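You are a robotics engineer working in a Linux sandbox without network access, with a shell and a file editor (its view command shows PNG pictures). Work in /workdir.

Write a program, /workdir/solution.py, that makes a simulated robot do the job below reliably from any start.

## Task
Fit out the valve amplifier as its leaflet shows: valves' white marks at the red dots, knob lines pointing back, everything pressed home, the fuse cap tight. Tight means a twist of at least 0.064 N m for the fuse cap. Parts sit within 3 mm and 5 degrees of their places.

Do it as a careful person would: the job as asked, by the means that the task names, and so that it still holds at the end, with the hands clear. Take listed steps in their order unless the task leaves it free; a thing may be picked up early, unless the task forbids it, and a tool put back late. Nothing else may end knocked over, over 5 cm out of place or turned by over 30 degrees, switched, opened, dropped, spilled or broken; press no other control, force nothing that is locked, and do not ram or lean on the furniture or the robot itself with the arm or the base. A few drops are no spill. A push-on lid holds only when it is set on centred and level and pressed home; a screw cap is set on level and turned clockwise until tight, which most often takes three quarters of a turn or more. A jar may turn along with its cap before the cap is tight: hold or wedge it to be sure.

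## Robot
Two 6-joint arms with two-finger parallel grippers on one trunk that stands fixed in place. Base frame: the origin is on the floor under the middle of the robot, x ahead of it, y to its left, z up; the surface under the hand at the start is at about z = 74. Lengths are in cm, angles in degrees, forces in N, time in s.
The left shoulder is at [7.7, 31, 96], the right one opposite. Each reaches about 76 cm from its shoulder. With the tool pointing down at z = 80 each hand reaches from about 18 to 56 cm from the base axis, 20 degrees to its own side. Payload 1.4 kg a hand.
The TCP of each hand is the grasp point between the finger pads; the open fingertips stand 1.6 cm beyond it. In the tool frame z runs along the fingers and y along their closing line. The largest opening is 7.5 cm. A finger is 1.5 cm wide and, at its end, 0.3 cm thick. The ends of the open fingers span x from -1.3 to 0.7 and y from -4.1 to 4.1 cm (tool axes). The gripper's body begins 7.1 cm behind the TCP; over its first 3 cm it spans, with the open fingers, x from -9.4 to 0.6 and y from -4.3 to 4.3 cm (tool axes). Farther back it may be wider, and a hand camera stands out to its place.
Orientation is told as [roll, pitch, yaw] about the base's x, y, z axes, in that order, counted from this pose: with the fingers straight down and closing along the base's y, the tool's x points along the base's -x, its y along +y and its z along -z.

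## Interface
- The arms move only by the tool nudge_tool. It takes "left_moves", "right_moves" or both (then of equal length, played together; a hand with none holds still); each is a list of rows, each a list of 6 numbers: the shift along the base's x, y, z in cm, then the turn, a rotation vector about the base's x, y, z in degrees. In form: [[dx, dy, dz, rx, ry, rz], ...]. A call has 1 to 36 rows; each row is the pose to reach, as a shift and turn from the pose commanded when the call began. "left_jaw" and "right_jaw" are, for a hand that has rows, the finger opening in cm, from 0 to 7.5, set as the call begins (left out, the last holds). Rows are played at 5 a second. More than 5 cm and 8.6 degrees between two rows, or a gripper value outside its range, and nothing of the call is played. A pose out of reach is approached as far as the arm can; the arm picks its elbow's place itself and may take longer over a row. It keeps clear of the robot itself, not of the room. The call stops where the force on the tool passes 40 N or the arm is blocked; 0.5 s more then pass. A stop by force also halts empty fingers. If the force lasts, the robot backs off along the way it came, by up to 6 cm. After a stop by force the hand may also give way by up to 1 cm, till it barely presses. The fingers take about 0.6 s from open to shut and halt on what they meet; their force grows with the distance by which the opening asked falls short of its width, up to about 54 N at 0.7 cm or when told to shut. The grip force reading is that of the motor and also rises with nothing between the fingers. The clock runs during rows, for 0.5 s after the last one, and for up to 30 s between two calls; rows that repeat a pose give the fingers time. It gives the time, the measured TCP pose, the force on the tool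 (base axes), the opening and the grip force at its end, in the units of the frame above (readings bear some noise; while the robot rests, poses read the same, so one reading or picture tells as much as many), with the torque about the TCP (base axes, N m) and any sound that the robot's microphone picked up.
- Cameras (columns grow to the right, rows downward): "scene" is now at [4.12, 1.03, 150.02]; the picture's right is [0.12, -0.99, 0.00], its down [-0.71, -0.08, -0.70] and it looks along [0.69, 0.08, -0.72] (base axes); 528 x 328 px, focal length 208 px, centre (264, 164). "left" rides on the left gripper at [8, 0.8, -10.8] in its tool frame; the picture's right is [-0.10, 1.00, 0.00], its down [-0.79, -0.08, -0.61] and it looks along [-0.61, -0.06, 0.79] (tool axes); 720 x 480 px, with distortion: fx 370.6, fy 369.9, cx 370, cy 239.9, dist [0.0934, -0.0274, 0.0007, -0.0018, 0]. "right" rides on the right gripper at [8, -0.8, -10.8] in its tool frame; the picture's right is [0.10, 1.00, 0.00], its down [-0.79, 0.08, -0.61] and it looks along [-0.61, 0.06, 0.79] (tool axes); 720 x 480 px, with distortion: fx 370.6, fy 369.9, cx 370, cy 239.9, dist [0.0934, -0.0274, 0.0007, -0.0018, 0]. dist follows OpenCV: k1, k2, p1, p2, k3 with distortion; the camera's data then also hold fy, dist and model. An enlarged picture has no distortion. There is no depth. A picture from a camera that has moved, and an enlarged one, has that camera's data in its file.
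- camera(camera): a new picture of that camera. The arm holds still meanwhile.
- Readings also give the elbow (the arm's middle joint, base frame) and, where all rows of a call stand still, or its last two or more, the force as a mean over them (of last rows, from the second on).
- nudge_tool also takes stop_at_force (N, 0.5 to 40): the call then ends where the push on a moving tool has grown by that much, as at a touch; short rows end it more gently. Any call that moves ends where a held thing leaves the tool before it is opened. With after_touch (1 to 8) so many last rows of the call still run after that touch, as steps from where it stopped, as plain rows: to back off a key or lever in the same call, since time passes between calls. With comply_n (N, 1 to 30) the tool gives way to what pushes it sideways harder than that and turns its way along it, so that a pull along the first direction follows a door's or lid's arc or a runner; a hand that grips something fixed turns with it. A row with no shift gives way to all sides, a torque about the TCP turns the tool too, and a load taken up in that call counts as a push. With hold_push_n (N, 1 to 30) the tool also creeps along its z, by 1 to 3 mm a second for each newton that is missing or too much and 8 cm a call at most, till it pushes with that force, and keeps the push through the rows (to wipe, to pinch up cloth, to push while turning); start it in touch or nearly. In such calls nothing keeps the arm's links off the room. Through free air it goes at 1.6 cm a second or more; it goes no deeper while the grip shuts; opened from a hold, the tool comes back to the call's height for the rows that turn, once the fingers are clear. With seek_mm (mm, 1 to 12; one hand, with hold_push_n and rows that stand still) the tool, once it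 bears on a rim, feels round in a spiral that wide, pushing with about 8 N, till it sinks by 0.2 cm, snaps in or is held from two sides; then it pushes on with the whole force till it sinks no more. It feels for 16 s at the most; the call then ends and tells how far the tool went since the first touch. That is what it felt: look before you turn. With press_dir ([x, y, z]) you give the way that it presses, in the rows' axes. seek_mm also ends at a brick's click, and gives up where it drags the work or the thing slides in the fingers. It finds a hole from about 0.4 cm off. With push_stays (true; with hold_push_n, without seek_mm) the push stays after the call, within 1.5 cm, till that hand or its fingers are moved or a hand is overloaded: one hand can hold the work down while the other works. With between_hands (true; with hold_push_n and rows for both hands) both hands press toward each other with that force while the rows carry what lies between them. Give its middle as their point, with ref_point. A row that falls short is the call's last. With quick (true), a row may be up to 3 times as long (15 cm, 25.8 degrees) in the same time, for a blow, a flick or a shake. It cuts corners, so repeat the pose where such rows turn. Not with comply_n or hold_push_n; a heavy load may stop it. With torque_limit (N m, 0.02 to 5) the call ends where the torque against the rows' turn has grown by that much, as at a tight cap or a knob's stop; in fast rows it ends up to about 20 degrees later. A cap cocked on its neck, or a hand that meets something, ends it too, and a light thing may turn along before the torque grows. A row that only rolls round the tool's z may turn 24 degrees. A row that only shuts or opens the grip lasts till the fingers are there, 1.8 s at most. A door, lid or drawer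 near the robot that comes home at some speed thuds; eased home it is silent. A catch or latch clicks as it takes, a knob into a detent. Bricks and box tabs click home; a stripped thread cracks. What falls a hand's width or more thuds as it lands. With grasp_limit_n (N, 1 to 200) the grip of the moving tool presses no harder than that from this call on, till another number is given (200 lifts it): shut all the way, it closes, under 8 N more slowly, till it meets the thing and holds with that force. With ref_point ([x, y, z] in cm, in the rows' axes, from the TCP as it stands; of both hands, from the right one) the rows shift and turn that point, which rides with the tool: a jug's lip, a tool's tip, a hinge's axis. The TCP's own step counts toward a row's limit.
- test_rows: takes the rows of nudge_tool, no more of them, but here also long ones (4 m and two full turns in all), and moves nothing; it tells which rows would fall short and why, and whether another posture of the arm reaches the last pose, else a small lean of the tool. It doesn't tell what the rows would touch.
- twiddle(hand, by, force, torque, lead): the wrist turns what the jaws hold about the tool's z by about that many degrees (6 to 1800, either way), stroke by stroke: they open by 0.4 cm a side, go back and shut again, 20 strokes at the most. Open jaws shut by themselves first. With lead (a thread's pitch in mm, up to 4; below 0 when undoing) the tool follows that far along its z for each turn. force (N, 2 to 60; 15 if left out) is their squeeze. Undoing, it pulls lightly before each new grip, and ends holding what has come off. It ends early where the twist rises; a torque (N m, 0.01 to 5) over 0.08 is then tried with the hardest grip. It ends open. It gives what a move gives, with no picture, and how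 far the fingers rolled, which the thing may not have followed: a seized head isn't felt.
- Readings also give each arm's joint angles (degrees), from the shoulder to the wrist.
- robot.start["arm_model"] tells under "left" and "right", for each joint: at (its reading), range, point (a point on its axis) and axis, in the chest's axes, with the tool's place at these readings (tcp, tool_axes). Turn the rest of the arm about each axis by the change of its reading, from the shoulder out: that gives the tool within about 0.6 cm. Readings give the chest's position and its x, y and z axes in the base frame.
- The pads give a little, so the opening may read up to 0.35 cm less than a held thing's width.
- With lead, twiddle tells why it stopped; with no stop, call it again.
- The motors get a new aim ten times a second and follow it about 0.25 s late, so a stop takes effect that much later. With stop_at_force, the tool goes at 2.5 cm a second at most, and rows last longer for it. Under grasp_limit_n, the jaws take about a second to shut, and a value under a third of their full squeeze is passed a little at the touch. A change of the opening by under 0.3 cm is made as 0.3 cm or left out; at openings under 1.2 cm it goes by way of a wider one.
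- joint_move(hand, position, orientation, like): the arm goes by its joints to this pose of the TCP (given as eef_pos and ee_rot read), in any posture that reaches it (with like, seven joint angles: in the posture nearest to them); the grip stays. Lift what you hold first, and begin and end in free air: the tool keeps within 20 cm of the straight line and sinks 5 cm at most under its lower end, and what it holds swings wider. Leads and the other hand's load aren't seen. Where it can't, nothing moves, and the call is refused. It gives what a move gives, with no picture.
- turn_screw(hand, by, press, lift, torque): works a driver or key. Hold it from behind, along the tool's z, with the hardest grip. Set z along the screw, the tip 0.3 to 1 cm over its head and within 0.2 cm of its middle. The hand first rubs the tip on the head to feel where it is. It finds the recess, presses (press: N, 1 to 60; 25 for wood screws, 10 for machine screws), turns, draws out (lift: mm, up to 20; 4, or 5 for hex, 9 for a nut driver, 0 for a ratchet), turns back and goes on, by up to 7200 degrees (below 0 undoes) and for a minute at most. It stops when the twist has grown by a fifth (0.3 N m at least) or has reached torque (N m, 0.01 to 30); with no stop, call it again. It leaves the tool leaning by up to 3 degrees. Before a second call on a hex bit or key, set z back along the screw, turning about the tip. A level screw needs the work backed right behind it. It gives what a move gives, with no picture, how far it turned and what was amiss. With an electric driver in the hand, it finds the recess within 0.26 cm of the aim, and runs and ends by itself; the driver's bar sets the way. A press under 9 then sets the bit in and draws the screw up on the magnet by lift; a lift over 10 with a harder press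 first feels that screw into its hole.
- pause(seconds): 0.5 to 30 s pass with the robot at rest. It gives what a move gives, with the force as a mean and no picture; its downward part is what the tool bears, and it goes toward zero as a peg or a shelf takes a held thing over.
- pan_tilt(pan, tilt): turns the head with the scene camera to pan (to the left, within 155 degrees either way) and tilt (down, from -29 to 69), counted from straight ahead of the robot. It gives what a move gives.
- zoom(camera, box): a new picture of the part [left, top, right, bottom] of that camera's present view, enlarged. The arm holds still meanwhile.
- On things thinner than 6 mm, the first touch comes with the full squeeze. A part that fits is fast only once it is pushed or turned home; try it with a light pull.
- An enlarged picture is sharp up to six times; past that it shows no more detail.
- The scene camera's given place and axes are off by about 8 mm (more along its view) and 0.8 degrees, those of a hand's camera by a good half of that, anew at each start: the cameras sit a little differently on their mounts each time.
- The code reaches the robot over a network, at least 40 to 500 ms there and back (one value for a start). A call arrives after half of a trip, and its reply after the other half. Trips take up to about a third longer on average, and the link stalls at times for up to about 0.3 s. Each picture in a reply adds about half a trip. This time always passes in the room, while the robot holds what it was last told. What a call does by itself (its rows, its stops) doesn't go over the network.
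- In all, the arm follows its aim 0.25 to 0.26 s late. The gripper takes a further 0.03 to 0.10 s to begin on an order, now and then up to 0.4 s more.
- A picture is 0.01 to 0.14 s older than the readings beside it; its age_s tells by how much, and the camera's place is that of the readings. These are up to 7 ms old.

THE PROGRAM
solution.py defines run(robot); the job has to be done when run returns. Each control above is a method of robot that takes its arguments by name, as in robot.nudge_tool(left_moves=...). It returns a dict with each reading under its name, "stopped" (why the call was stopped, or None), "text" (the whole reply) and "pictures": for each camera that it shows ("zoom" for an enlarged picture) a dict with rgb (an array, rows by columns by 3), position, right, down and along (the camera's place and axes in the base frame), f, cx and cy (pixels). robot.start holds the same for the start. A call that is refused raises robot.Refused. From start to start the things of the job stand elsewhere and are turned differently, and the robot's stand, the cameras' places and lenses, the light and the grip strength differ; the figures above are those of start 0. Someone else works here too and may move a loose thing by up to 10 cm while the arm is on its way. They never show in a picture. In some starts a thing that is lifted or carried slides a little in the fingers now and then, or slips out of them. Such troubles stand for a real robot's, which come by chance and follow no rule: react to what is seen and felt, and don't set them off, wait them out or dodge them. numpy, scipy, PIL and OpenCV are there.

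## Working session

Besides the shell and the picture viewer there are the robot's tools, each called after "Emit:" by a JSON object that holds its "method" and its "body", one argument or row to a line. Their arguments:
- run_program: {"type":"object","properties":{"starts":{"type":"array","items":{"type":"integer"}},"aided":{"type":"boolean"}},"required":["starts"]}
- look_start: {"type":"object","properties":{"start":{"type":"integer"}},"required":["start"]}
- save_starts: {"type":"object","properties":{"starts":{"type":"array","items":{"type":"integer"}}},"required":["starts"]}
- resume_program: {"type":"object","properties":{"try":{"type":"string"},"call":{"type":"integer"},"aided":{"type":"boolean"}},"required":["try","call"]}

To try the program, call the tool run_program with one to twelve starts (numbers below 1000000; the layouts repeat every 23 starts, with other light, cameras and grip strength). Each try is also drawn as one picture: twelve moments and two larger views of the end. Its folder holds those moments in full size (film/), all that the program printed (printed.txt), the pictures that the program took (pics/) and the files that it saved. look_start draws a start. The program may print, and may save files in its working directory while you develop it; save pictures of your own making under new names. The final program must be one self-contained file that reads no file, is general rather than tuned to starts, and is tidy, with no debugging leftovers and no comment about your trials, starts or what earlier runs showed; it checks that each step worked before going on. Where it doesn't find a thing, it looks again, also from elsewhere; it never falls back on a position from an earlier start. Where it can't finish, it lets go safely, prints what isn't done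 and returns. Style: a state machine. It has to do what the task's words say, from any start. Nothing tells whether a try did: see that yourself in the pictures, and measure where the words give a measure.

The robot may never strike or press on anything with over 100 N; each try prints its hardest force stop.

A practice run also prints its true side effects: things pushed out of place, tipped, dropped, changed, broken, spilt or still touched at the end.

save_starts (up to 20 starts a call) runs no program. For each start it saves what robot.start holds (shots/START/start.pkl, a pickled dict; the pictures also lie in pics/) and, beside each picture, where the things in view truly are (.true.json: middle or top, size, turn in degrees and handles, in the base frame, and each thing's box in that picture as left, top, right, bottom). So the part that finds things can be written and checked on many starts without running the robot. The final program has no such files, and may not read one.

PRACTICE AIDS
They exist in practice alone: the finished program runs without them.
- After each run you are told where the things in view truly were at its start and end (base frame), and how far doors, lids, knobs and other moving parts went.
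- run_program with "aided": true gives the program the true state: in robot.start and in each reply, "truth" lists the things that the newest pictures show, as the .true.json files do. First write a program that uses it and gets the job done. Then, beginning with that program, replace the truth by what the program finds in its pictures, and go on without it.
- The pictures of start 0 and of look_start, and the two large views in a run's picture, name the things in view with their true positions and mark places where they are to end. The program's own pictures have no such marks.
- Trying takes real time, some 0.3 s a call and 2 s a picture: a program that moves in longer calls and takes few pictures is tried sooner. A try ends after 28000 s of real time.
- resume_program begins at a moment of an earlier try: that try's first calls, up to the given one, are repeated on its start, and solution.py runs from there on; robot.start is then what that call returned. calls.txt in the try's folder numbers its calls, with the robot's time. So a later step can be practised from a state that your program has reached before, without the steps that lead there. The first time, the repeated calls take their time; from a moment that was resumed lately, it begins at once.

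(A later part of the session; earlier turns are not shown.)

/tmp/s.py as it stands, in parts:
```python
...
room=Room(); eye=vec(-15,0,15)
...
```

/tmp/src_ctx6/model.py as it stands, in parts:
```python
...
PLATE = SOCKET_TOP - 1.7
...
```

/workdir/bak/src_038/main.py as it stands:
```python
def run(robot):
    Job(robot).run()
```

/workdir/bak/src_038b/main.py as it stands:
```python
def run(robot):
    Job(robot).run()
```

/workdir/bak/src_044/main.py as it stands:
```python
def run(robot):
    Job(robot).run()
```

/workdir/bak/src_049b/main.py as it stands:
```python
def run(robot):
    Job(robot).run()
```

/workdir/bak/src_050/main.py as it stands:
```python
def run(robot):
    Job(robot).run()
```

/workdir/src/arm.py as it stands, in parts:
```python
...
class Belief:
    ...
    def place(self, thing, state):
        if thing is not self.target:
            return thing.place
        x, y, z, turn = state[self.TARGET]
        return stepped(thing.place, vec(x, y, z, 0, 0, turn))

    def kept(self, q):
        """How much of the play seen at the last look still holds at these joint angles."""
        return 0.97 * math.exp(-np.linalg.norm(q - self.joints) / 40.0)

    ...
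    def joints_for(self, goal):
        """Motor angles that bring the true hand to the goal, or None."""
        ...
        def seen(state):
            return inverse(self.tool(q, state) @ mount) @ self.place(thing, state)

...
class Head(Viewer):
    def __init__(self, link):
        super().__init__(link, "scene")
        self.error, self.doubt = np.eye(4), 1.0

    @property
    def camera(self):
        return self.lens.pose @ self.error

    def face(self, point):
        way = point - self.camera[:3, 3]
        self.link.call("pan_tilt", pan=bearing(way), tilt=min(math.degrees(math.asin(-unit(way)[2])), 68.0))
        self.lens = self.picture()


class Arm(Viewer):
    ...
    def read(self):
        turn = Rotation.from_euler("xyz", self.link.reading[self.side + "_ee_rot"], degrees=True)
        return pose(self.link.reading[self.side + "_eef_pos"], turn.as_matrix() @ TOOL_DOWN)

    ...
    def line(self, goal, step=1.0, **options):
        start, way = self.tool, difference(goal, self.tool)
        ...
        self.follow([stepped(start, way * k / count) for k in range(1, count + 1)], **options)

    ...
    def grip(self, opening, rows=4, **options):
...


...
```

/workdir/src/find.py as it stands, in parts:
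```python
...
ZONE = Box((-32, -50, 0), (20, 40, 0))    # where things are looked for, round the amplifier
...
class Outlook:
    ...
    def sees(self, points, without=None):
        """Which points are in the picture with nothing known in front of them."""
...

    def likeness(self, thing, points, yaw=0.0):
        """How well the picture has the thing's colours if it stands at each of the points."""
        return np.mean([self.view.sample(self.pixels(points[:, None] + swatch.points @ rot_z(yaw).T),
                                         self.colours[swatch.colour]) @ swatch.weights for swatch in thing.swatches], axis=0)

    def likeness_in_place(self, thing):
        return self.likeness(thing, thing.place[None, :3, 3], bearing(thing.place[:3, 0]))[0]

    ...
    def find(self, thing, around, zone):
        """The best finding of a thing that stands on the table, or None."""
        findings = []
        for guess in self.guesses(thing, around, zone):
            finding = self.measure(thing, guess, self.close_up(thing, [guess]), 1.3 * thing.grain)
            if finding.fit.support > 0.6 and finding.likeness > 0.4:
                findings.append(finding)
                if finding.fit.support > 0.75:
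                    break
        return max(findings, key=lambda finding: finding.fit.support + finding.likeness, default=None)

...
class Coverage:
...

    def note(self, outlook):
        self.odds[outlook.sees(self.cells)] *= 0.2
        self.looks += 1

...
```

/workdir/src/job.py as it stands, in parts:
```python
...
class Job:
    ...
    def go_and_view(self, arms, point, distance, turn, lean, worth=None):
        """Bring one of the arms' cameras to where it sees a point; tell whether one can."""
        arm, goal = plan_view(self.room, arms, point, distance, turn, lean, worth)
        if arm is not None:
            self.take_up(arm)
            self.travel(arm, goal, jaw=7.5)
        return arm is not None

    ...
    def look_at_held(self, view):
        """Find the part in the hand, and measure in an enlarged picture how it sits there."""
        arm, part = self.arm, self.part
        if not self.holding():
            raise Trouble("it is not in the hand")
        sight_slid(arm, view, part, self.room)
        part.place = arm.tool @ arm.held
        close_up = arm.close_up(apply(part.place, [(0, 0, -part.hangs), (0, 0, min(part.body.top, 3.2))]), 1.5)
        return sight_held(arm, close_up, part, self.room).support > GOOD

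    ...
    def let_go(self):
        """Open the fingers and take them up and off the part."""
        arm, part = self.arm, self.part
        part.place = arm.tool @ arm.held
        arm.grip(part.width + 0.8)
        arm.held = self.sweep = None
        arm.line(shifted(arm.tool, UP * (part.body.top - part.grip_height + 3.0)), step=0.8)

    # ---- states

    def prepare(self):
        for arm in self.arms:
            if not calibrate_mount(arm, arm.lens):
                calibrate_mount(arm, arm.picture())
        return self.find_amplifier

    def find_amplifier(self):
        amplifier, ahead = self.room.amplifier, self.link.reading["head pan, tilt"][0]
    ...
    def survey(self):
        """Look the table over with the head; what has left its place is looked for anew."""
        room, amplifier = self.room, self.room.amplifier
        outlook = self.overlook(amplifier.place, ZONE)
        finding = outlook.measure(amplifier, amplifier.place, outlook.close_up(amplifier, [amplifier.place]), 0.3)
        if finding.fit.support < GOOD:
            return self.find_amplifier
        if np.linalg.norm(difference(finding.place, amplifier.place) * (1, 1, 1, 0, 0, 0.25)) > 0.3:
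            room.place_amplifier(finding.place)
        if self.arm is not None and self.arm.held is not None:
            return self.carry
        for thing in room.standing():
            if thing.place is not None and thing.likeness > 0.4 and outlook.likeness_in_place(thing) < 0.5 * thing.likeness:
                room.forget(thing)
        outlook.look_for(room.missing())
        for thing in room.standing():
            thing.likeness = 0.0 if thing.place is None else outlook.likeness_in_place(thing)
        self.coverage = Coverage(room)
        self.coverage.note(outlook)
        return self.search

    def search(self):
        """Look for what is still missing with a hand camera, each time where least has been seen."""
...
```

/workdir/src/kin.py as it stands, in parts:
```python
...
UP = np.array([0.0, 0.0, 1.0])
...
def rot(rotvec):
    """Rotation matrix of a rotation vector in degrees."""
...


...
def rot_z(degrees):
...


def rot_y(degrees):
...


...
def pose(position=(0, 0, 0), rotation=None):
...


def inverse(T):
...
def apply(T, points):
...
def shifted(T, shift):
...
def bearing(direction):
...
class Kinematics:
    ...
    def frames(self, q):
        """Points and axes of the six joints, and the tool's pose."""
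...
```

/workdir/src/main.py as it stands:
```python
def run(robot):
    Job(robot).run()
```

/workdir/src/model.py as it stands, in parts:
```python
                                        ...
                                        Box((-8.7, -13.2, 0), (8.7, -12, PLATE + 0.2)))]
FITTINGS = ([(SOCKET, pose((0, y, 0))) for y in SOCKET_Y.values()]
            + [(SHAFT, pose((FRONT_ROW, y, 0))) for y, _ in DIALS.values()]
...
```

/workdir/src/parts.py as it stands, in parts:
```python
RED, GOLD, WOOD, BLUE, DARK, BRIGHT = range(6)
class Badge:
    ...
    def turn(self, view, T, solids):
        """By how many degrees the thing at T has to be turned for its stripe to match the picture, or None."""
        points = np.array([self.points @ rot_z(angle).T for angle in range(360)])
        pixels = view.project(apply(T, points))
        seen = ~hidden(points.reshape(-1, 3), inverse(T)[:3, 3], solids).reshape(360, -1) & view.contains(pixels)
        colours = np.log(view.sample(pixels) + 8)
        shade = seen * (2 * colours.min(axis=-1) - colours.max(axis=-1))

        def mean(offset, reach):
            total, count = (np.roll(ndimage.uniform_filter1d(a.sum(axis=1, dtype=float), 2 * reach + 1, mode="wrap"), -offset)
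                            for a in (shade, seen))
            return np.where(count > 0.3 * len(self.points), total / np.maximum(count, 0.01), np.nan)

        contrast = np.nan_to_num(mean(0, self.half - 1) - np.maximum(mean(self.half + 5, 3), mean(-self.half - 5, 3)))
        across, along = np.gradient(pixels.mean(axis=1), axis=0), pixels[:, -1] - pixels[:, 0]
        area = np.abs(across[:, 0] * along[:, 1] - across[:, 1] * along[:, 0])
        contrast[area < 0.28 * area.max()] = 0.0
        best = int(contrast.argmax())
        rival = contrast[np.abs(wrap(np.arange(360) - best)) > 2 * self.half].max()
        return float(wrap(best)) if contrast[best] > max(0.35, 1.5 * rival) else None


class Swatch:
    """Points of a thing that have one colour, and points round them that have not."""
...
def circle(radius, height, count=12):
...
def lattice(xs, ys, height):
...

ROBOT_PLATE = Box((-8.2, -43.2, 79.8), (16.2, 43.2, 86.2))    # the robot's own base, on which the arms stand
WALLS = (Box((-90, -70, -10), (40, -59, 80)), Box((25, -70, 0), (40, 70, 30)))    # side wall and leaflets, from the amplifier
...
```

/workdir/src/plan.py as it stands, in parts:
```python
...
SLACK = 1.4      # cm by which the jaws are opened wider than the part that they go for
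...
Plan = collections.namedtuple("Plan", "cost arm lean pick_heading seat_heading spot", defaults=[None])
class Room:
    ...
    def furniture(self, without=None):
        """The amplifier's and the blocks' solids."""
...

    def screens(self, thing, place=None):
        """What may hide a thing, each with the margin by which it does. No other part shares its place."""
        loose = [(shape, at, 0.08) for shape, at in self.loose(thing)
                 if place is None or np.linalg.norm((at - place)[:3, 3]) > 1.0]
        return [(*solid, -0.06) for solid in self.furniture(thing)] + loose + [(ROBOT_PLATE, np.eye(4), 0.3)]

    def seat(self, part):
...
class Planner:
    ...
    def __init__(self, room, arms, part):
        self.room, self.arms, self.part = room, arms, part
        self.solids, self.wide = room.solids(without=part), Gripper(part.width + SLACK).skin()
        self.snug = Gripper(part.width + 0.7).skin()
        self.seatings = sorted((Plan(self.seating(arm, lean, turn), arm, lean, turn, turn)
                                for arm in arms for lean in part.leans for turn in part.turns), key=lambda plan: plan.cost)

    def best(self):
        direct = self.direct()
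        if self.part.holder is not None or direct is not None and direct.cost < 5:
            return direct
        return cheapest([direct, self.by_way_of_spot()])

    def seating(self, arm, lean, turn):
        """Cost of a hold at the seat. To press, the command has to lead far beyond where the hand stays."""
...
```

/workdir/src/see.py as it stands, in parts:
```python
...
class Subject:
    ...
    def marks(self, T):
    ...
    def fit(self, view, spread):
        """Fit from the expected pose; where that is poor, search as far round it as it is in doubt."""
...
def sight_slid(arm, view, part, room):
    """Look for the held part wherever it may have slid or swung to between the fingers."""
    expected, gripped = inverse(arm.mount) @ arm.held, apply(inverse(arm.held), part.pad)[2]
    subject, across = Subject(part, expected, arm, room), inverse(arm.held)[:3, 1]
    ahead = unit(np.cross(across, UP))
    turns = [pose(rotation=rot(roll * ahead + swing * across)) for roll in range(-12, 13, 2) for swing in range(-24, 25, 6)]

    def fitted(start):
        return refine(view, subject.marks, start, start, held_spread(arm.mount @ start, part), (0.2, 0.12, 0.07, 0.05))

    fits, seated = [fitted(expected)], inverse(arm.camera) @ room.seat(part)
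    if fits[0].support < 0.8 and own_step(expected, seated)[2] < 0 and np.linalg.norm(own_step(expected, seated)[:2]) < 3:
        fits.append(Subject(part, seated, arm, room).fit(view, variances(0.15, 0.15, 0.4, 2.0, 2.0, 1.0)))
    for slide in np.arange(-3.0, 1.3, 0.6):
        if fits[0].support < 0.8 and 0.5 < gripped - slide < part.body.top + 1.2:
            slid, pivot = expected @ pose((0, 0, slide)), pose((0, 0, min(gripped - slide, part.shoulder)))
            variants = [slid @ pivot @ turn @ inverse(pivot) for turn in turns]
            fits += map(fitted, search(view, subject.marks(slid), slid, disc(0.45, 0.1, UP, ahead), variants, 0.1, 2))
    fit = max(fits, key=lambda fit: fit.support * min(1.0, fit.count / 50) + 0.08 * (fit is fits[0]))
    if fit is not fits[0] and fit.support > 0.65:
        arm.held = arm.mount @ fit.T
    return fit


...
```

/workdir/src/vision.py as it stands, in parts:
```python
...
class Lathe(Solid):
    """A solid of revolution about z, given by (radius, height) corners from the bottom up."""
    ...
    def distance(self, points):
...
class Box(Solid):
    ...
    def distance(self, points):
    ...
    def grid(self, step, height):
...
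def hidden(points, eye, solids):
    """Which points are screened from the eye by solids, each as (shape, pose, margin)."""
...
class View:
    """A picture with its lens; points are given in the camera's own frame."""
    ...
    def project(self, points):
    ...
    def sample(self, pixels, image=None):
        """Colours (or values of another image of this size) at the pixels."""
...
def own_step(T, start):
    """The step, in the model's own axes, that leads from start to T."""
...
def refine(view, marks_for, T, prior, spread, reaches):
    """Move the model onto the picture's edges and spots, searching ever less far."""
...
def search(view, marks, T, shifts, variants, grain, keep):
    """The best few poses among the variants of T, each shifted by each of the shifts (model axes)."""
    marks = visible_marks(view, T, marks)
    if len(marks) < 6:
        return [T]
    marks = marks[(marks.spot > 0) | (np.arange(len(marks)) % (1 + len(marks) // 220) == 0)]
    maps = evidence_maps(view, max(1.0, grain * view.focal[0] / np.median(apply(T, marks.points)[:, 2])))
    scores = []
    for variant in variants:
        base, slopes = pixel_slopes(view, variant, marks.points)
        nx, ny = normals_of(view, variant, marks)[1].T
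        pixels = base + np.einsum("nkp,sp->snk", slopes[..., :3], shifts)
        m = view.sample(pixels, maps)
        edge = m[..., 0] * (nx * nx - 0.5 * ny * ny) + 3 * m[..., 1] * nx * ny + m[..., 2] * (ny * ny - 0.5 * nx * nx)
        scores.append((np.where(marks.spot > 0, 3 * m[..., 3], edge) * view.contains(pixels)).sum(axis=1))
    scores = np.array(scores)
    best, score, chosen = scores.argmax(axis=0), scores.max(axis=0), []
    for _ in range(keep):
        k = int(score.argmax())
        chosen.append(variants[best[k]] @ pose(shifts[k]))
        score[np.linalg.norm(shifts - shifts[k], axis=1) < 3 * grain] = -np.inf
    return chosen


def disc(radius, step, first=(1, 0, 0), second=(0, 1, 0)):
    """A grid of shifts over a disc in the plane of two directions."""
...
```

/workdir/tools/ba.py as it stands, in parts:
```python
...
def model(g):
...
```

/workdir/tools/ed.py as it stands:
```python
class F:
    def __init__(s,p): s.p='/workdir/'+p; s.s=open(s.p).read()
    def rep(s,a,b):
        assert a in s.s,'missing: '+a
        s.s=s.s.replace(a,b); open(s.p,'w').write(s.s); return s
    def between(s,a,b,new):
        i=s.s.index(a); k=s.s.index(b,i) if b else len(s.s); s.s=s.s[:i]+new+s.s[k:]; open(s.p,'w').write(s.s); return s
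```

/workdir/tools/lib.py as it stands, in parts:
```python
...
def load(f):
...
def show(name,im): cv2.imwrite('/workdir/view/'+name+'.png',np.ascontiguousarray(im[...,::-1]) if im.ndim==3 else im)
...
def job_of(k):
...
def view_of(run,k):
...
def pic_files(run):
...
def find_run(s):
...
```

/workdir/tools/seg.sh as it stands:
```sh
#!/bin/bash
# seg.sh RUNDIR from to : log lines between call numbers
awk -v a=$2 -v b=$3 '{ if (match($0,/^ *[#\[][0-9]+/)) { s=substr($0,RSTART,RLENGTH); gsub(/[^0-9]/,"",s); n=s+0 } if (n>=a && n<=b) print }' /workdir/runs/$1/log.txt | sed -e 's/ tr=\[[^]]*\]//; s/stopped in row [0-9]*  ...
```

```bash
cd /workdir && W=170 tools/seg.sh 050_start133 0 40 | grep -E "fuse block|valve block|outlook|search"; W=170 tools/seg.sh 050_start133 320 345 | grep -E "fuse|outlook|search"; cat tools/meas.py
```

```text
 #5 outlook scene eye=[ 1.95 4.05 148.58]
 #8 outlook scene eye=[ 1.01 5.27 148.58]
 #12 outlook scene eye=[ 1.62 5.13 147.92]
 #14 measure valve block guess=[61.69 23.91] -> [61.76 23.85] 16 s=0.91/110 like=0.95 m=1 0.3s
 #16 measure fuse block guess=[21.49 54.66] -> [22.06 55.66] -24 s=0.30/172 like=0.51 m=0 0.2s
 #17 measure fuse block guess=[20.8 54.43] -> [20.47 54.56] 108 s=0.24/166 like=0.56 m=0 0.2s
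 #18 measure fuse block guess=[21.03 55.12] -> [20.76 56.19] 14 s=0.52/166 like=0.45 m=1 0.2s
 #19 measure fuse block guess=[20.57 54.65] -> [20.25 55.34] 104 s=0.41/167 like=0.48 m=0 0.2s
 #20 measure fuse block guess=[21.03 55.12] -> [20.75 56.19] 14 s=0.52/166 like=0.45 m=1 0.2s
[25] search None 
 #33 outlook left eye=[ 33.61 38.46 100.88]
 #34 measure fuse block guess=[56.81 28.91] -> [57.76 28.2 ] -55 s=0.29/95 like=0.62 m=0 0.2s
 #35 measure fuse block guess=[53.59 30.27] -> [53.42 31.45] 25 s=0.24/75 like=-0.07 m=0 0.2s
 #36 measure fuse block guess=[63.92 31.02] -> [64.68 29.38] 107 s=0.81/101 like=0.35 m=1 0.2s
 #37 measure fuse block guess=[64.38 31.03] -> [64.61 29.48] 103 s=0.43/107 like=0.37 m=0 0.2s
 #38 measure fuse block guess=[61.86 30.32] -> [63.73 30.1 ] 88 s=0.36/64 like=0.41 m=0 0.2s
[39] search None 
[320] survey fuse 
 #324 outlook scene eye=[ 1.62 5.13 147.92]
 #326 measure fuse block guess=[21.03 55.12] -> [20.76 56.19] 14 s=0.61/166 like=0.60 m=1 0.2s
 #327 measure fuse block guess=[21.03 55.12] -> [21.18 55.09] -26 s=0.36/170 like=0.84 m=0 0.2s
 #328 measure fuse block guess=[21.03 54.66] -> [20.25 55.34] 104 s=0.52/166 like=0.57 m=1 0.2s
 #329 measure fuse block guess=[21.03 55.12] -> [20.76 56.19] 14 s=0.61/166 like=0.60 m=1 0.2s
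 #330 measure fuse block guess=[21.03 54.66] -> [20.25 55.34] 104 s=0.48/167 like=0.57 m=0 0.2s
 #331 measure fuse guess=[20.76 56.19] -> [20.77 56.18] 14 s=0.70/133 like=0.00 m=1 0.1s
 #331 measure fuse guess=[20.76 56.19] -> [20.77 56.18] 14 s=0.70/133 like=0.00 m=1 0.1s
[331] search fuse 
[331] choose fuse 
[333] approach fuse ('left', 25, 75, -10, 2.1, None)
 #335 sight fuse block 0.95/167 dtool=[ 0.01 -0.18 -0.1 -0.42 -0.07 -0.08] at=[20.55 56.42 74. ] 14 d=[-0.21 0.23 0. -0.24] T(19.3, 57.1, 74.8)/13/0 0.3s
[335] reach fuse 
 #338 sight fuse block 0.95/159 dtool=[ 0.03 -0.11 -0.07 -0.27 -0.11 -0.05] at=[20.46 56.43 74.01] 14 d=[-0.09 0.01 0. 0.06] T(19.3, 57.1, 74.8)/13/0 0.0s
 #341 sight fuse block 0.95/145 dtool=[-0.02 -0.05 -0.04 -0.12 0.02 0.01] at=[20.47 56.39 74.01] 14 d=[ 0.02 -0.04 0. -0.03] T(19.3, 57.1, 74.8)/13/0 0.0s
[341] grasp fuse 
[342] lift fuse 
[344] carry fuse 
exec(open('/workdir/tools/lib.py').read())
# usage: meas.py run[:start] n... : draws the last measurement of each thing in these pictures
ims=[]
for a in sys.argv[1:]:
    if ':' in a: run=find_run(a); K=kept(run); F=pic_files(run); continue
    n=int(a); last={k['name']:k for k in K if k['kind']=='measure' and k['n']==n}; v=View(load(F[n])); im=(255*(v.rgb/255)**.75).astype(np.uint8); im=cv2.resize(im,None,fx=2,fy=2,interpolation=cv2.INTER_CUBIC); allp=[]
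    for k in last.values():
        j=job_of(k); th=[t for t in [j.room.amplifier]+j.room.parts+j.room.blocks if t.name==k['name']][0]
        T=k['T']@pose(rotation=rot_z(bearing(k['place'][:3,0])-bearing(((j.head.camera if k['viewer']=='scene' else k['guess']@inverse(k['T']))@k['T'])[:3,0]))) if k['viewer']=='scene' else k['T']
        m=th.marks(inverse(T)[:3,3],[]); P=v.project(apply(T,m.points))*2+.5; allp+=list(P)
        if 'raw' not in os.environ:
            for p in P[::3]: cv2.circle(im,tuple(np.round(p).astype(int)),0,(0,255,0),-1)
    allp=np.array(allp); lo=np.maximum(allp.min(0)-60,0).astype(int); hi=(allp.max(0)+60).astype(int); im=im[lo[1]:hi[1],lo[0]:hi[0]]
    s=min(520/im.shape[1],520/im.shape[0]); im=cv2.resize(im,None,fx=s,fy=s,interpolation=cv2.INTER_AREA); o=np.zeros((520,520,3),np.uint8); o[:im.shape[0],:im.shape[1]]=im[:520,:520]
    cv2.putText(o,'%s %d %s'%(run[5:],n,' '.join('%.2f'%k['support'] for k in last.values())),(3,14),0,.5,(255,255,0),1); ims.append(o)
show('a',tile(ims,min(3,len(ims))))
```

```bash
cd /workdir && W=170 tools/seg.sh 050_start133 40 60 | grep -E "fuse|outlook|search"; python3 tools/meas.py 050:133 18 326 >/dev/null
```

```text
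 #43 outlook left eye=[ 42.82 19.49 101.12]
 #44 measure fuse block guess=[57.11 17.65] -> [58.55 18.61] 16 s=0.73/122 like=0.50 m=1 0.2s
 #45 measure fuse block guess=[54.77 25.45] -> [56.41 25.7 ] 14 s=0.42/108 like=0.67 m=0 0.2s
 #46 measure fuse block guess=[56.65 18.11] -> [58.54 18.63] 16 s=0.61/112 like=0.50 m=1 0.2s
 #47 measure fuse block guess=[56.41 20.17] -> [58.05 20.05] 19 s=0.31/106 like=0.09 m=0 0.2s
 #48 measure fuse block guess=[54.77 25.45] -> [55.74 25.16] -21 s=0.20/123 like=0.46 m=0 0.2s
 #49 measure fuse guess=[58.55 18.61] -> [58.55 18.61] 16 s=0.00/0 like=0.00 m=0 0.0s
 #49 measure fuse guess=[58.55 18.61] -> [58.55 18.61] 16 s=0.00/0 like=0.00 m=0 0.0s
[50] search None 
 #54 outlook left eye=[ 18.66 32. 103. ]
[55] search None 
 #59 outlook left eye=[46.68 12.42 90.7 ]
```

View /workdir/view/a.png

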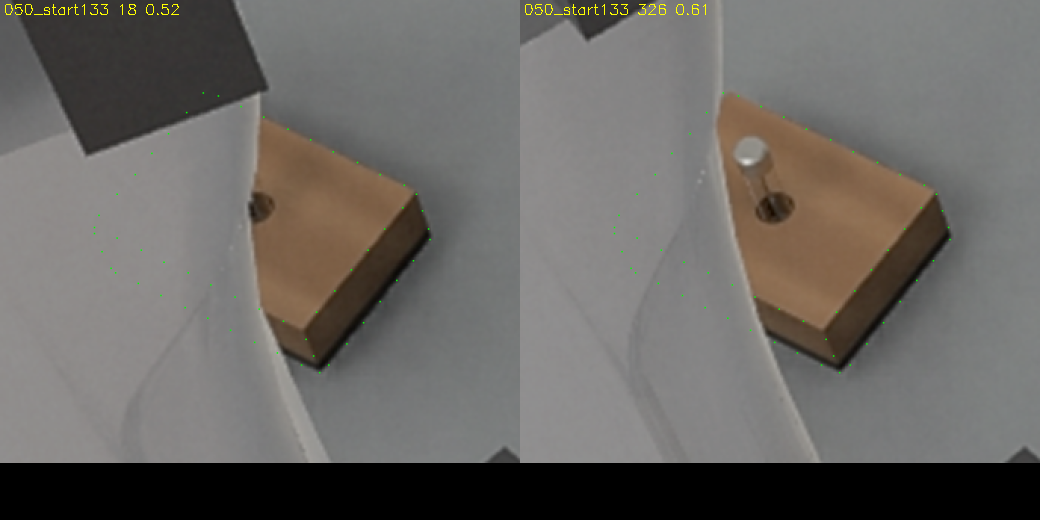

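```bash
cd /workdir && python3 - <<'EOF'
exec(open('/workdir/tools/ed.py').read())
F('src/arm.py').rep('''    @property
    def opening(self):''','''    def limbs(self):
        """Upper arm, forearm and hand as rough screens in the base frame."""
        points, _, tool = self.kinematics.frames(self.joints)
        chain, screens = [points[0], points[2], points[3], apply(tool, (-4.4, 0, -4))], []
        for start, end in zip(chain, chain[1:]):
            way, length = end - start, np.linalg.norm(end - start)
            turn = rot_z(bearing(way)) @ rot_y(math.degrees(math.acos(way[2] / length)))
            screens.append((Lathe([(4.5, -4), (4.5, length + 4)]), pose(start, turn), 0.0))
        return screens

    @property
    def opening(self):''')
F('src/plan.py').rep('''    def screens(self, thing''','''    def has_room_for(self, thing, place):
        """Whether a thing could stand there, clear of the amplifier and the blocks."""
        return all(shape.distance(apply(inverse(at), place[:3, 3] + UP)) > thing.body.high[0] - 0.6
                   for shape, at in self.furniture(without=thing))

    def screens(self, thing''')
f=F('src/find.py')
f.rep('''            if finding.fit.support > 0.6 and finding.likeness > 0.4:''','''            if finding.fit.support > 0.6 and finding.likeness > 0.4 and self.room.has_room_for(thing, finding.place):''')
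f.rep('''    def note(self, outlook):
        self.odds[outlook.sees(self.cells)] *= 0.2''','''    def note(self, outlook, screens=()):
        self.odds[outlook.sees(self.cells) & ~hidden(self.cells, outlook.eye, screens)] *= 0.2''')
F('src/job.py').rep('''        self.coverage.note(outlook)
        return self.search

    def search''','''        self.coverage.note(outlook, [limb for arm in self.arms for limb in arm.limbs()])
        return self.search

    def search''')
EOF
cat > /tmp/t.py <<'EOF'
exec(open('/workdir/tools/lib.py').read())
ims=[]
for r,n in (('050:133',12),('050:116',None)):
    run=find_run(r); K=kept(run)
    k=[k for k in K if k['kind']=='outlook' and k['name']=='scene'][2]
    j=job_of(k); v=view_of(run,dict(n=k['n']-1)); v=j.head.lens; F=pic_files(run); v=View(load(F[k['n']-1])); j.head.lens=v
    limbs=[l for a in j.arms for l in a.limbs()]
    cells=apply(j.room.amplifier.place,ZONE.grid(1.5,1.0)); cam=j.head.camera
    h=hidden(cells,cam[:3,3],limbs); P=v.project(apply(inverse(cam),cells))*2
    im=cv2.resize(v.rgb.astype(np.uint8),None,fx=2,fy=2)
    for p,x in zip(P,h):
        if x: cv2.circle(im,tuple(np.round(p).astype(int)),1,(255,0,0),-1)
    ims.append(im)
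show('a',np.vstack(ims))
EOF
python3 /tmp/t.py
```

```text
(no output)
```

View /workdir/view/a.png

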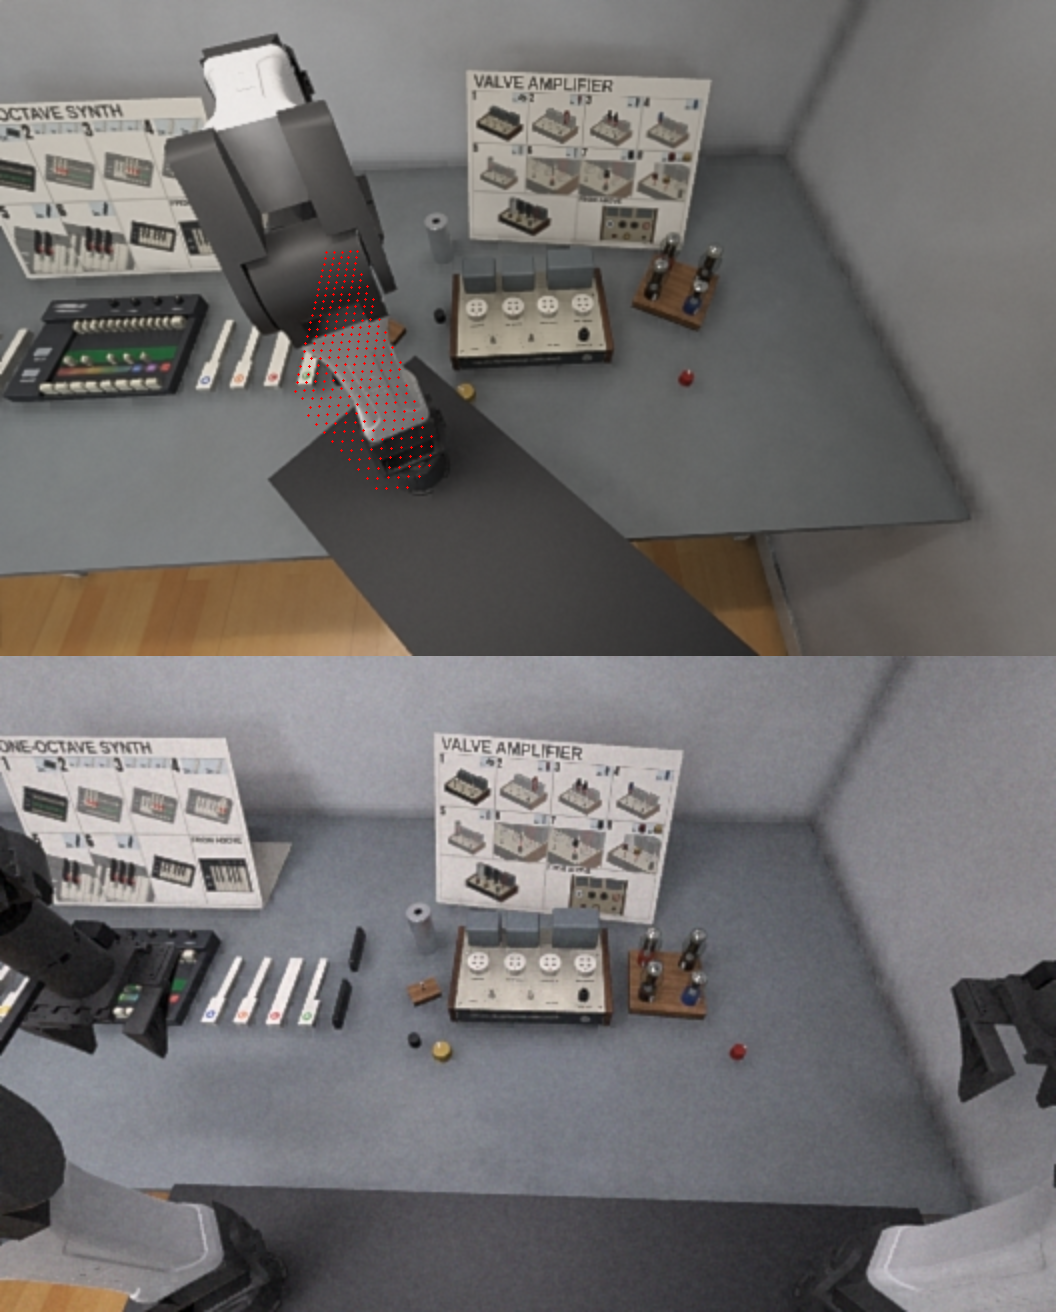

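```bash
cd /workdir; awk 'length>120 {print FILENAME":"FNR": "$0}' src/*.py; python3 -m pyflakes --version; python3 -m pycodestyle --version; cat src/main.py
```

```text
src/find.py:52:                                          self.colours[swatch.colour]) @ swatch.weights for swatch in thing.swatches], axis=0)
src/find.py:108:             block.evidence[part.name, hole] += min(1.0, finding.fit.count / 300) * (finding.fit.support - 0.45) + 0.5 * finding.match
src/job.py:201:                 self.head.error, self.head.doubt = inverse(self.head.lens.pose) @ finding.place @ inverse(finding.fit.T), 0.2
src/job.py:217:             if thing.place is not None and thing.likeness > 0.4 and outlook.likeness_in_place(thing) < 0.5 * thing.likeness:
src/job.py:295:         arm.held = inverse(arm.tool) @ part.place @ pose(rotation=rot_z(self.plan.pick_heading - self.plan.seat_heading))
src/job.py:498:             if arm is not None and part.place is not None and np.linalg.norm(arm.tool[:3, 3] - part.place[:3, 3]) < part.standoff + part.body.top:
src/model.py:17: CHASSIS = [(box, np.eye(4)) for box in (Box((-8.5, -12, 0), (8.5, 12, PLATE)), Box((-8.7, 12, 0), (8.7, 13.2, PLATE + 0.2)),
src/parts.py:24:             total, count = (np.roll(ndimage.uniform_filter1d(a.sum(axis=1, dtype=float), 2 * reach + 1, mode="wrap"), -offset)
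src/parts.py:94:                 Swatch(DARK, lattice((-8.5,), range(-10, 11, 2), PLATE / 2), lattice((-6.5, -11.5), range(-10, 11, 4), 2.5)))
src/parts.py:174:         return np.concatenate([circle(self.body.radius, z, 8) for z in np.linspace(-self.hangs - 1.0, self.body.top, 5)])
src/parts.py:240:         self.opaque = Lathe([(0.26, 0), (0.3175, 0.055), (0.3175, 0.55), (0.26, 0.61), (0, 0.61), (0, 2.59), (0.26, 2.59),
src/parts.py:277: WALLS = (Box((-90, -70, -10), (40, -59, 80)), Box((25, -70, 0), (40, 70, 30)))    # side wall and leaflets, from the amplifier
src/plan.py:119:     return min((plan for plan in plans if plan is not None and plan.cost < math.inf), key=lambda plan: plan.cost, default=None)
src/plan.py:130:                                 for arm in arms for lean in part.leans for turn in part.turns), key=lambda plan: plan.cost)
src/plan.py:246:             worst = max(worst, min([3.0] + [min(room - 0.15, 1.0) + 0.15 * np.linalg.norm(here - at) for at, room in ends]) - gap)
src/plan.py:255:             way = [arm.belief.joints_for(shifted(T, UP * rise * share + inward * back * share ** 2)) for share in (0.33, 0.67, 1.0)]
src/see.py:50:             for start in search(view, self.marks(expected), expected, disc(min(3 * doubt + 0.4, 4.5), grain), variants, grain, 3):
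src/see.py:122:     turns = [pose(rotation=rot(roll * ahead + swing * across)) for roll in range(-12, 13, 2) for swing in range(-24, 25, 6)]
src/see.py:128:     if fits[0].support < 0.8 and own_step(expected, seated)[2] < 0 and np.linalg.norm(own_step(expected, seated)[:2]) < 3:
src/see.py:147:         arm.held = arm.mount @ refine(view, subject.marks, fit.T, expected, spread, (0.04, 0.025, 0.025)).T @ subject.spin
def run(robot):
    Job(robot).run()
python3.13: No module named pyflakes
python3.13: No module named pycodestyle
```

```bash
cd /workdir && cat > /tmp/e.py <<'EOF'
exec(open('/workdir/tools/ed.py').read())
f=F('src/find.py')
f.between('''        return np.mean([self.view.sample(self.pixels(points[:, None]''','''    def likeness_in_place''','''        scores = []
        for swatch in thing.swatches:
            pixels = self.pixels(points[:, None] + swatch.points @ rot_z(yaw).T)
            scores.append(self.view.sample(pixels, self.colours[swatch.colour]) @ swatch.weights)
        return np.mean(scores, axis=0)

''')
f.rep('''            block.evidence[part.name, hole] += min(1.0, finding.fit.count / 300) * (finding.fit.support - 0.45) + 0.5 * finding.match''','''            shape = min(1.0, finding.fit.count / 300) * (finding.fit.support - 0.45)
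            block.evidence[part.name, hole] += shape + 0.5 * finding.match''')
j=F('src/job.py')
j.rep('''                self.head.error, self.head.doubt = inverse(self.head.lens.pose) @ finding.place @ inverse(finding.fit.T), 0.2''','''                self.head.correct(finding.place @ inverse(finding.fit.T))''')
j.rep('''            if thing.place is not None and thing.likeness > 0.4 and outlook.likeness_in_place(thing) < 0.5 * thing.likeness:''','''            if thing.likeness > 0.4 and outlook.likeness_in_place(thing) < 0.5 * thing.likeness:''')
j.rep('''        arm, part = self.arm, self.part
        arm.grip(0, rows=8''','''        arm, part, plan = self.arm, self.part, self.plan
        arm.grip(0, rows=8''').rep("rot_z(self.plan.pick_heading - self.plan.seat_heading)","rot_z(plan.pick_heading - plan.seat_heading)")
j.rep('''            if arm is not None and part.place is not None and np.linalg.norm(arm.tool[:3, 3] - part.place[:3, 3]) < part.standoff + part.body.top:
                arm.grip(max(arm.opening, part.width + SLACK))
                arm.line(arm.tool @ pose((0, 0, -part.standoff)), step=0.8)
            if arm is not None:
                arm.held = None
''','''            if arm is not None:
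                self.withdraw()
''')
j.rep('''    # ---- states
''','''    def withdraw(self):
        """Take an empty hand back from the part, along its fingers."""
        arm, part = self.arm, self.part
        arm.held = None
        if part.place is not None and np.linalg.norm((arm.tool - part.place)[:3, 3]) < part.standoff + part.body.top:
            arm.grip(max(arm.opening, part.width + SLACK))
            arm.line(arm.tool @ pose((0, 0, -part.standoff)), step=0.8)

    # ---- states
''')
F('src/arm.py').rep('''    def face(self, point):''','''    def correct(self, camera):
        """Take this for the camera's true pose."""
        self.error, self.doubt = inverse(self.lens.pose) @ camera, 0.2

    def face(self, point):''')
F('src/model.py').between('CHASSIS =','FITTINGS =','''CHASSIS = [(Box((-8.5, -12, 0), (8.5, 12, PLATE)), np.eye(4)),
           *((Box((-8.7, -0.6, 0), (8.7, 0.6, PLATE + 0.2)), pose((0, y, 0))) for y in (-12.6, 12.6))]
''')
p=F('src/parts.py')
p.between('''            total, count = (np.roll''','''        contrast = np.nan_to_num''','''            sums = np.array([shade.sum(axis=1), seen.sum(axis=1)], float)
            total, count = np.roll(ndimage.uniform_filter1d(sums, 2 * reach + 1, mode="wrap"), -offset, axis=1)
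            return np.where(count > 0.3 * len(self.points), total / np.maximum(count, 0.01), np.nan)

''')
p.rep('''                Swatch(DARK, lattice((-8.5,), range(-10, 11, 2), PLATE / 2), lattice((-6.5, -11.5), range(-10, 11, 4), 2.5)))''','''                Swatch(DARK, lattice((-8.5,), range(-10, 11, 2), PLATE / 2),
                       lattice((-6.5, -11.5), range(-10, 11, 4), 2.5)))''')
p.rep('''        return np.concatenate([circle(self.body.radius, z, 8) for z in np.linspace(-self.hangs - 1.0, self.body.top, 5)])''','''        heights = np.linspace(-self.hangs - 1.0, self.body.top, 5)
        return np.concatenate([circle(self.body.radius, z, 8) for z in heights])''')
p.rep('''(0, 2.59), (0.26, 2.59),
                             (0.3175''','''(0, 2.59),
                             (0.26, 2.59), (0.3175''')
p.between('ROBOT_PLATE =',None,'''# The robot's own base plate, in the base frame, and an arm's first two joints, round its foot.
ROBOT_PLATE = Box((-8.2, -43.2, 79.8), (16.2, 43.2, 86.2))
SHOULDER = Lathe([(4.3, -10.0), (4.3, -5.0), (6.2, -3.0), (6.2, 7.0)])
# What the hands keep out of, in the amplifier's frame: the bench's side wall, and its back with the leaflets.
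WALLS = (Box((-90, -70, -10), (40, -59, 80)), Box((25, -70, 0), (40, 70, 30)))
''')
q=F('src/plan.py')
q.rep('''    return min((plan for plan in plans if plan is not None and plan.cost < math.inf), key=lambda plan: plan.cost, default=None)''','''    possible = [plan for plan in plans if plan is not None and plan.cost < math.inf]
    return min(possible, key=lambda plan: plan.cost, default=None)''')
q.between('''        self.seatings = sorted(''','''    def best(self)''','''        self.seatings = [Plan(self.seating(arm, lean, turn), arm, lean, turn, turn)
                         for arm, lean, turn in itertools.product(arms, part.leans, part.turns)]
        self.seatings.sort(key=lambda plan: plan.cost)

''')
q.rep('''            worst = max(worst, min([3.0] + [min(room - 0.15, 1.0) + 0.15 * np.linalg.norm(here - at) for at, room in ends]) - gap)''','''            wanted = min(3.0, *(min(room - 0.15, 1.0) + 0.15 * np.linalg.norm(here - at) for at, room in ends))
            worst = max(worst, wanted - gap)''')
q.rep('''            way = [arm.belief.joints_for(shifted(T, UP * rise * share + inward * back * share ** 2)) for share in (0.33, 0.67, 1.0)]''','''            way = [arm.belief.joints_for(shifted(T, UP * rise * share + inward * back * share ** 2))
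                   for share in (0.33, 0.67, 1.0)]''')
s=F('src/see.py')
s.rep('''            for start in search(view, self.marks(expected), expected, disc(min(3 * doubt + 0.4, 4.5), grain), variants, grain, 3):''','''            shifts = disc(min(3 * doubt + 0.4, 4.5), grain)
            for start in search(view, self.marks(expected), expected, shifts, variants, grain, 3):''')
s.rep('''    turns = [pose(rotation=rot(roll * ahead + swing * across)) for roll in range(-12, 13, 2) for swing in range(-24, 25, 6)]''','''    turns = [pose(rotation=rot(roll * ahead + swing * across))
             for roll in range(-12, 13, 2) for swing in range(-24, 25, 6)]''')
s.rep('''    if fits[0].support < 0.8 and own_step(expected, seated)[2] < 0 and np.linalg.norm(own_step(expected, seated)[:2]) < 3:''','''    x, y, z = own_step(expected, seated)[:3]
    if fits[0].support < 0.8 and z < 0 and math.hypot(x, y) < 3:''')
s.rep('''        arm.held = arm.mount @ refine(view, subject.marks, fit.T, expected, spread, (0.04, 0.025, 0.025)).T @ subject.spin''','''        finer = refine(view, subject.marks, fit.T, expected, spread, (0.04, 0.025, 0.025))
        arm.held = arm.mount @ finer.T @ subject.spin''')
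s.rep('''    """Look for the held part wherever it may have slid or swung to between the fingers."""''','''    """Look for the held part wherever it may have slid or swung to between the fingers, or on its seat."""''')
EOF
python3 /tmp/e.py; awk 'length>120 {print FILENAME":"FNR": "$0}' src/*.py; grep -n "likeness" src/*.py | cut -c1-160
```

```text
src/find.py:17:        self.fit, self.turn_seen, self.likeness, self.match = fit, subject.turn_seen, 0.0, 0
src/find.py:49:    def likeness(self, thing, points, yaw=0.0):
src/find.py:57:    def likeness_in_place(self, thing):
src/find.py:58:        return self.likeness(thing, thing.place[None, :3, 3], bearing(thing.place[:3, 0]))[0]
src/find.py:66:            score = self.likeness(thing, points, yaw)
src/find.py:87:            finding.likeness = self.likeness(thing, finding.place[None, :3, 3], bearing(finding.place[:3, 0]))[0]
src/find.py:95:            if finding.fit.support > 0.6 and finding.likeness > 0.4 and self.room.has_room_for(thing, finding.place):
src/find.py:99:        return max(findings, key=lambda finding: finding.fit.support + finding.likeness, default=None)
src/job.py:225:            if thing.likeness > 0.4 and outlook.likeness_in_place(thing) < 0.5 * thing.likeness:
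src/job.py:229:            thing.likeness = 0.0 if thing.place is None else outlook.likeness_in_place(thing)
src/job.py:334:        part.place, part.likeness = pose(np.r_[part.place[:2, 3], spot[2, 3]], rot_z(bearing(part.place[:3, 0]))), 0.0
src/parts.py:70:    likeness = 0.0       # how well the head last saw its colours at its place
src/plan.py:36:        thing.likeness = 0.0
```

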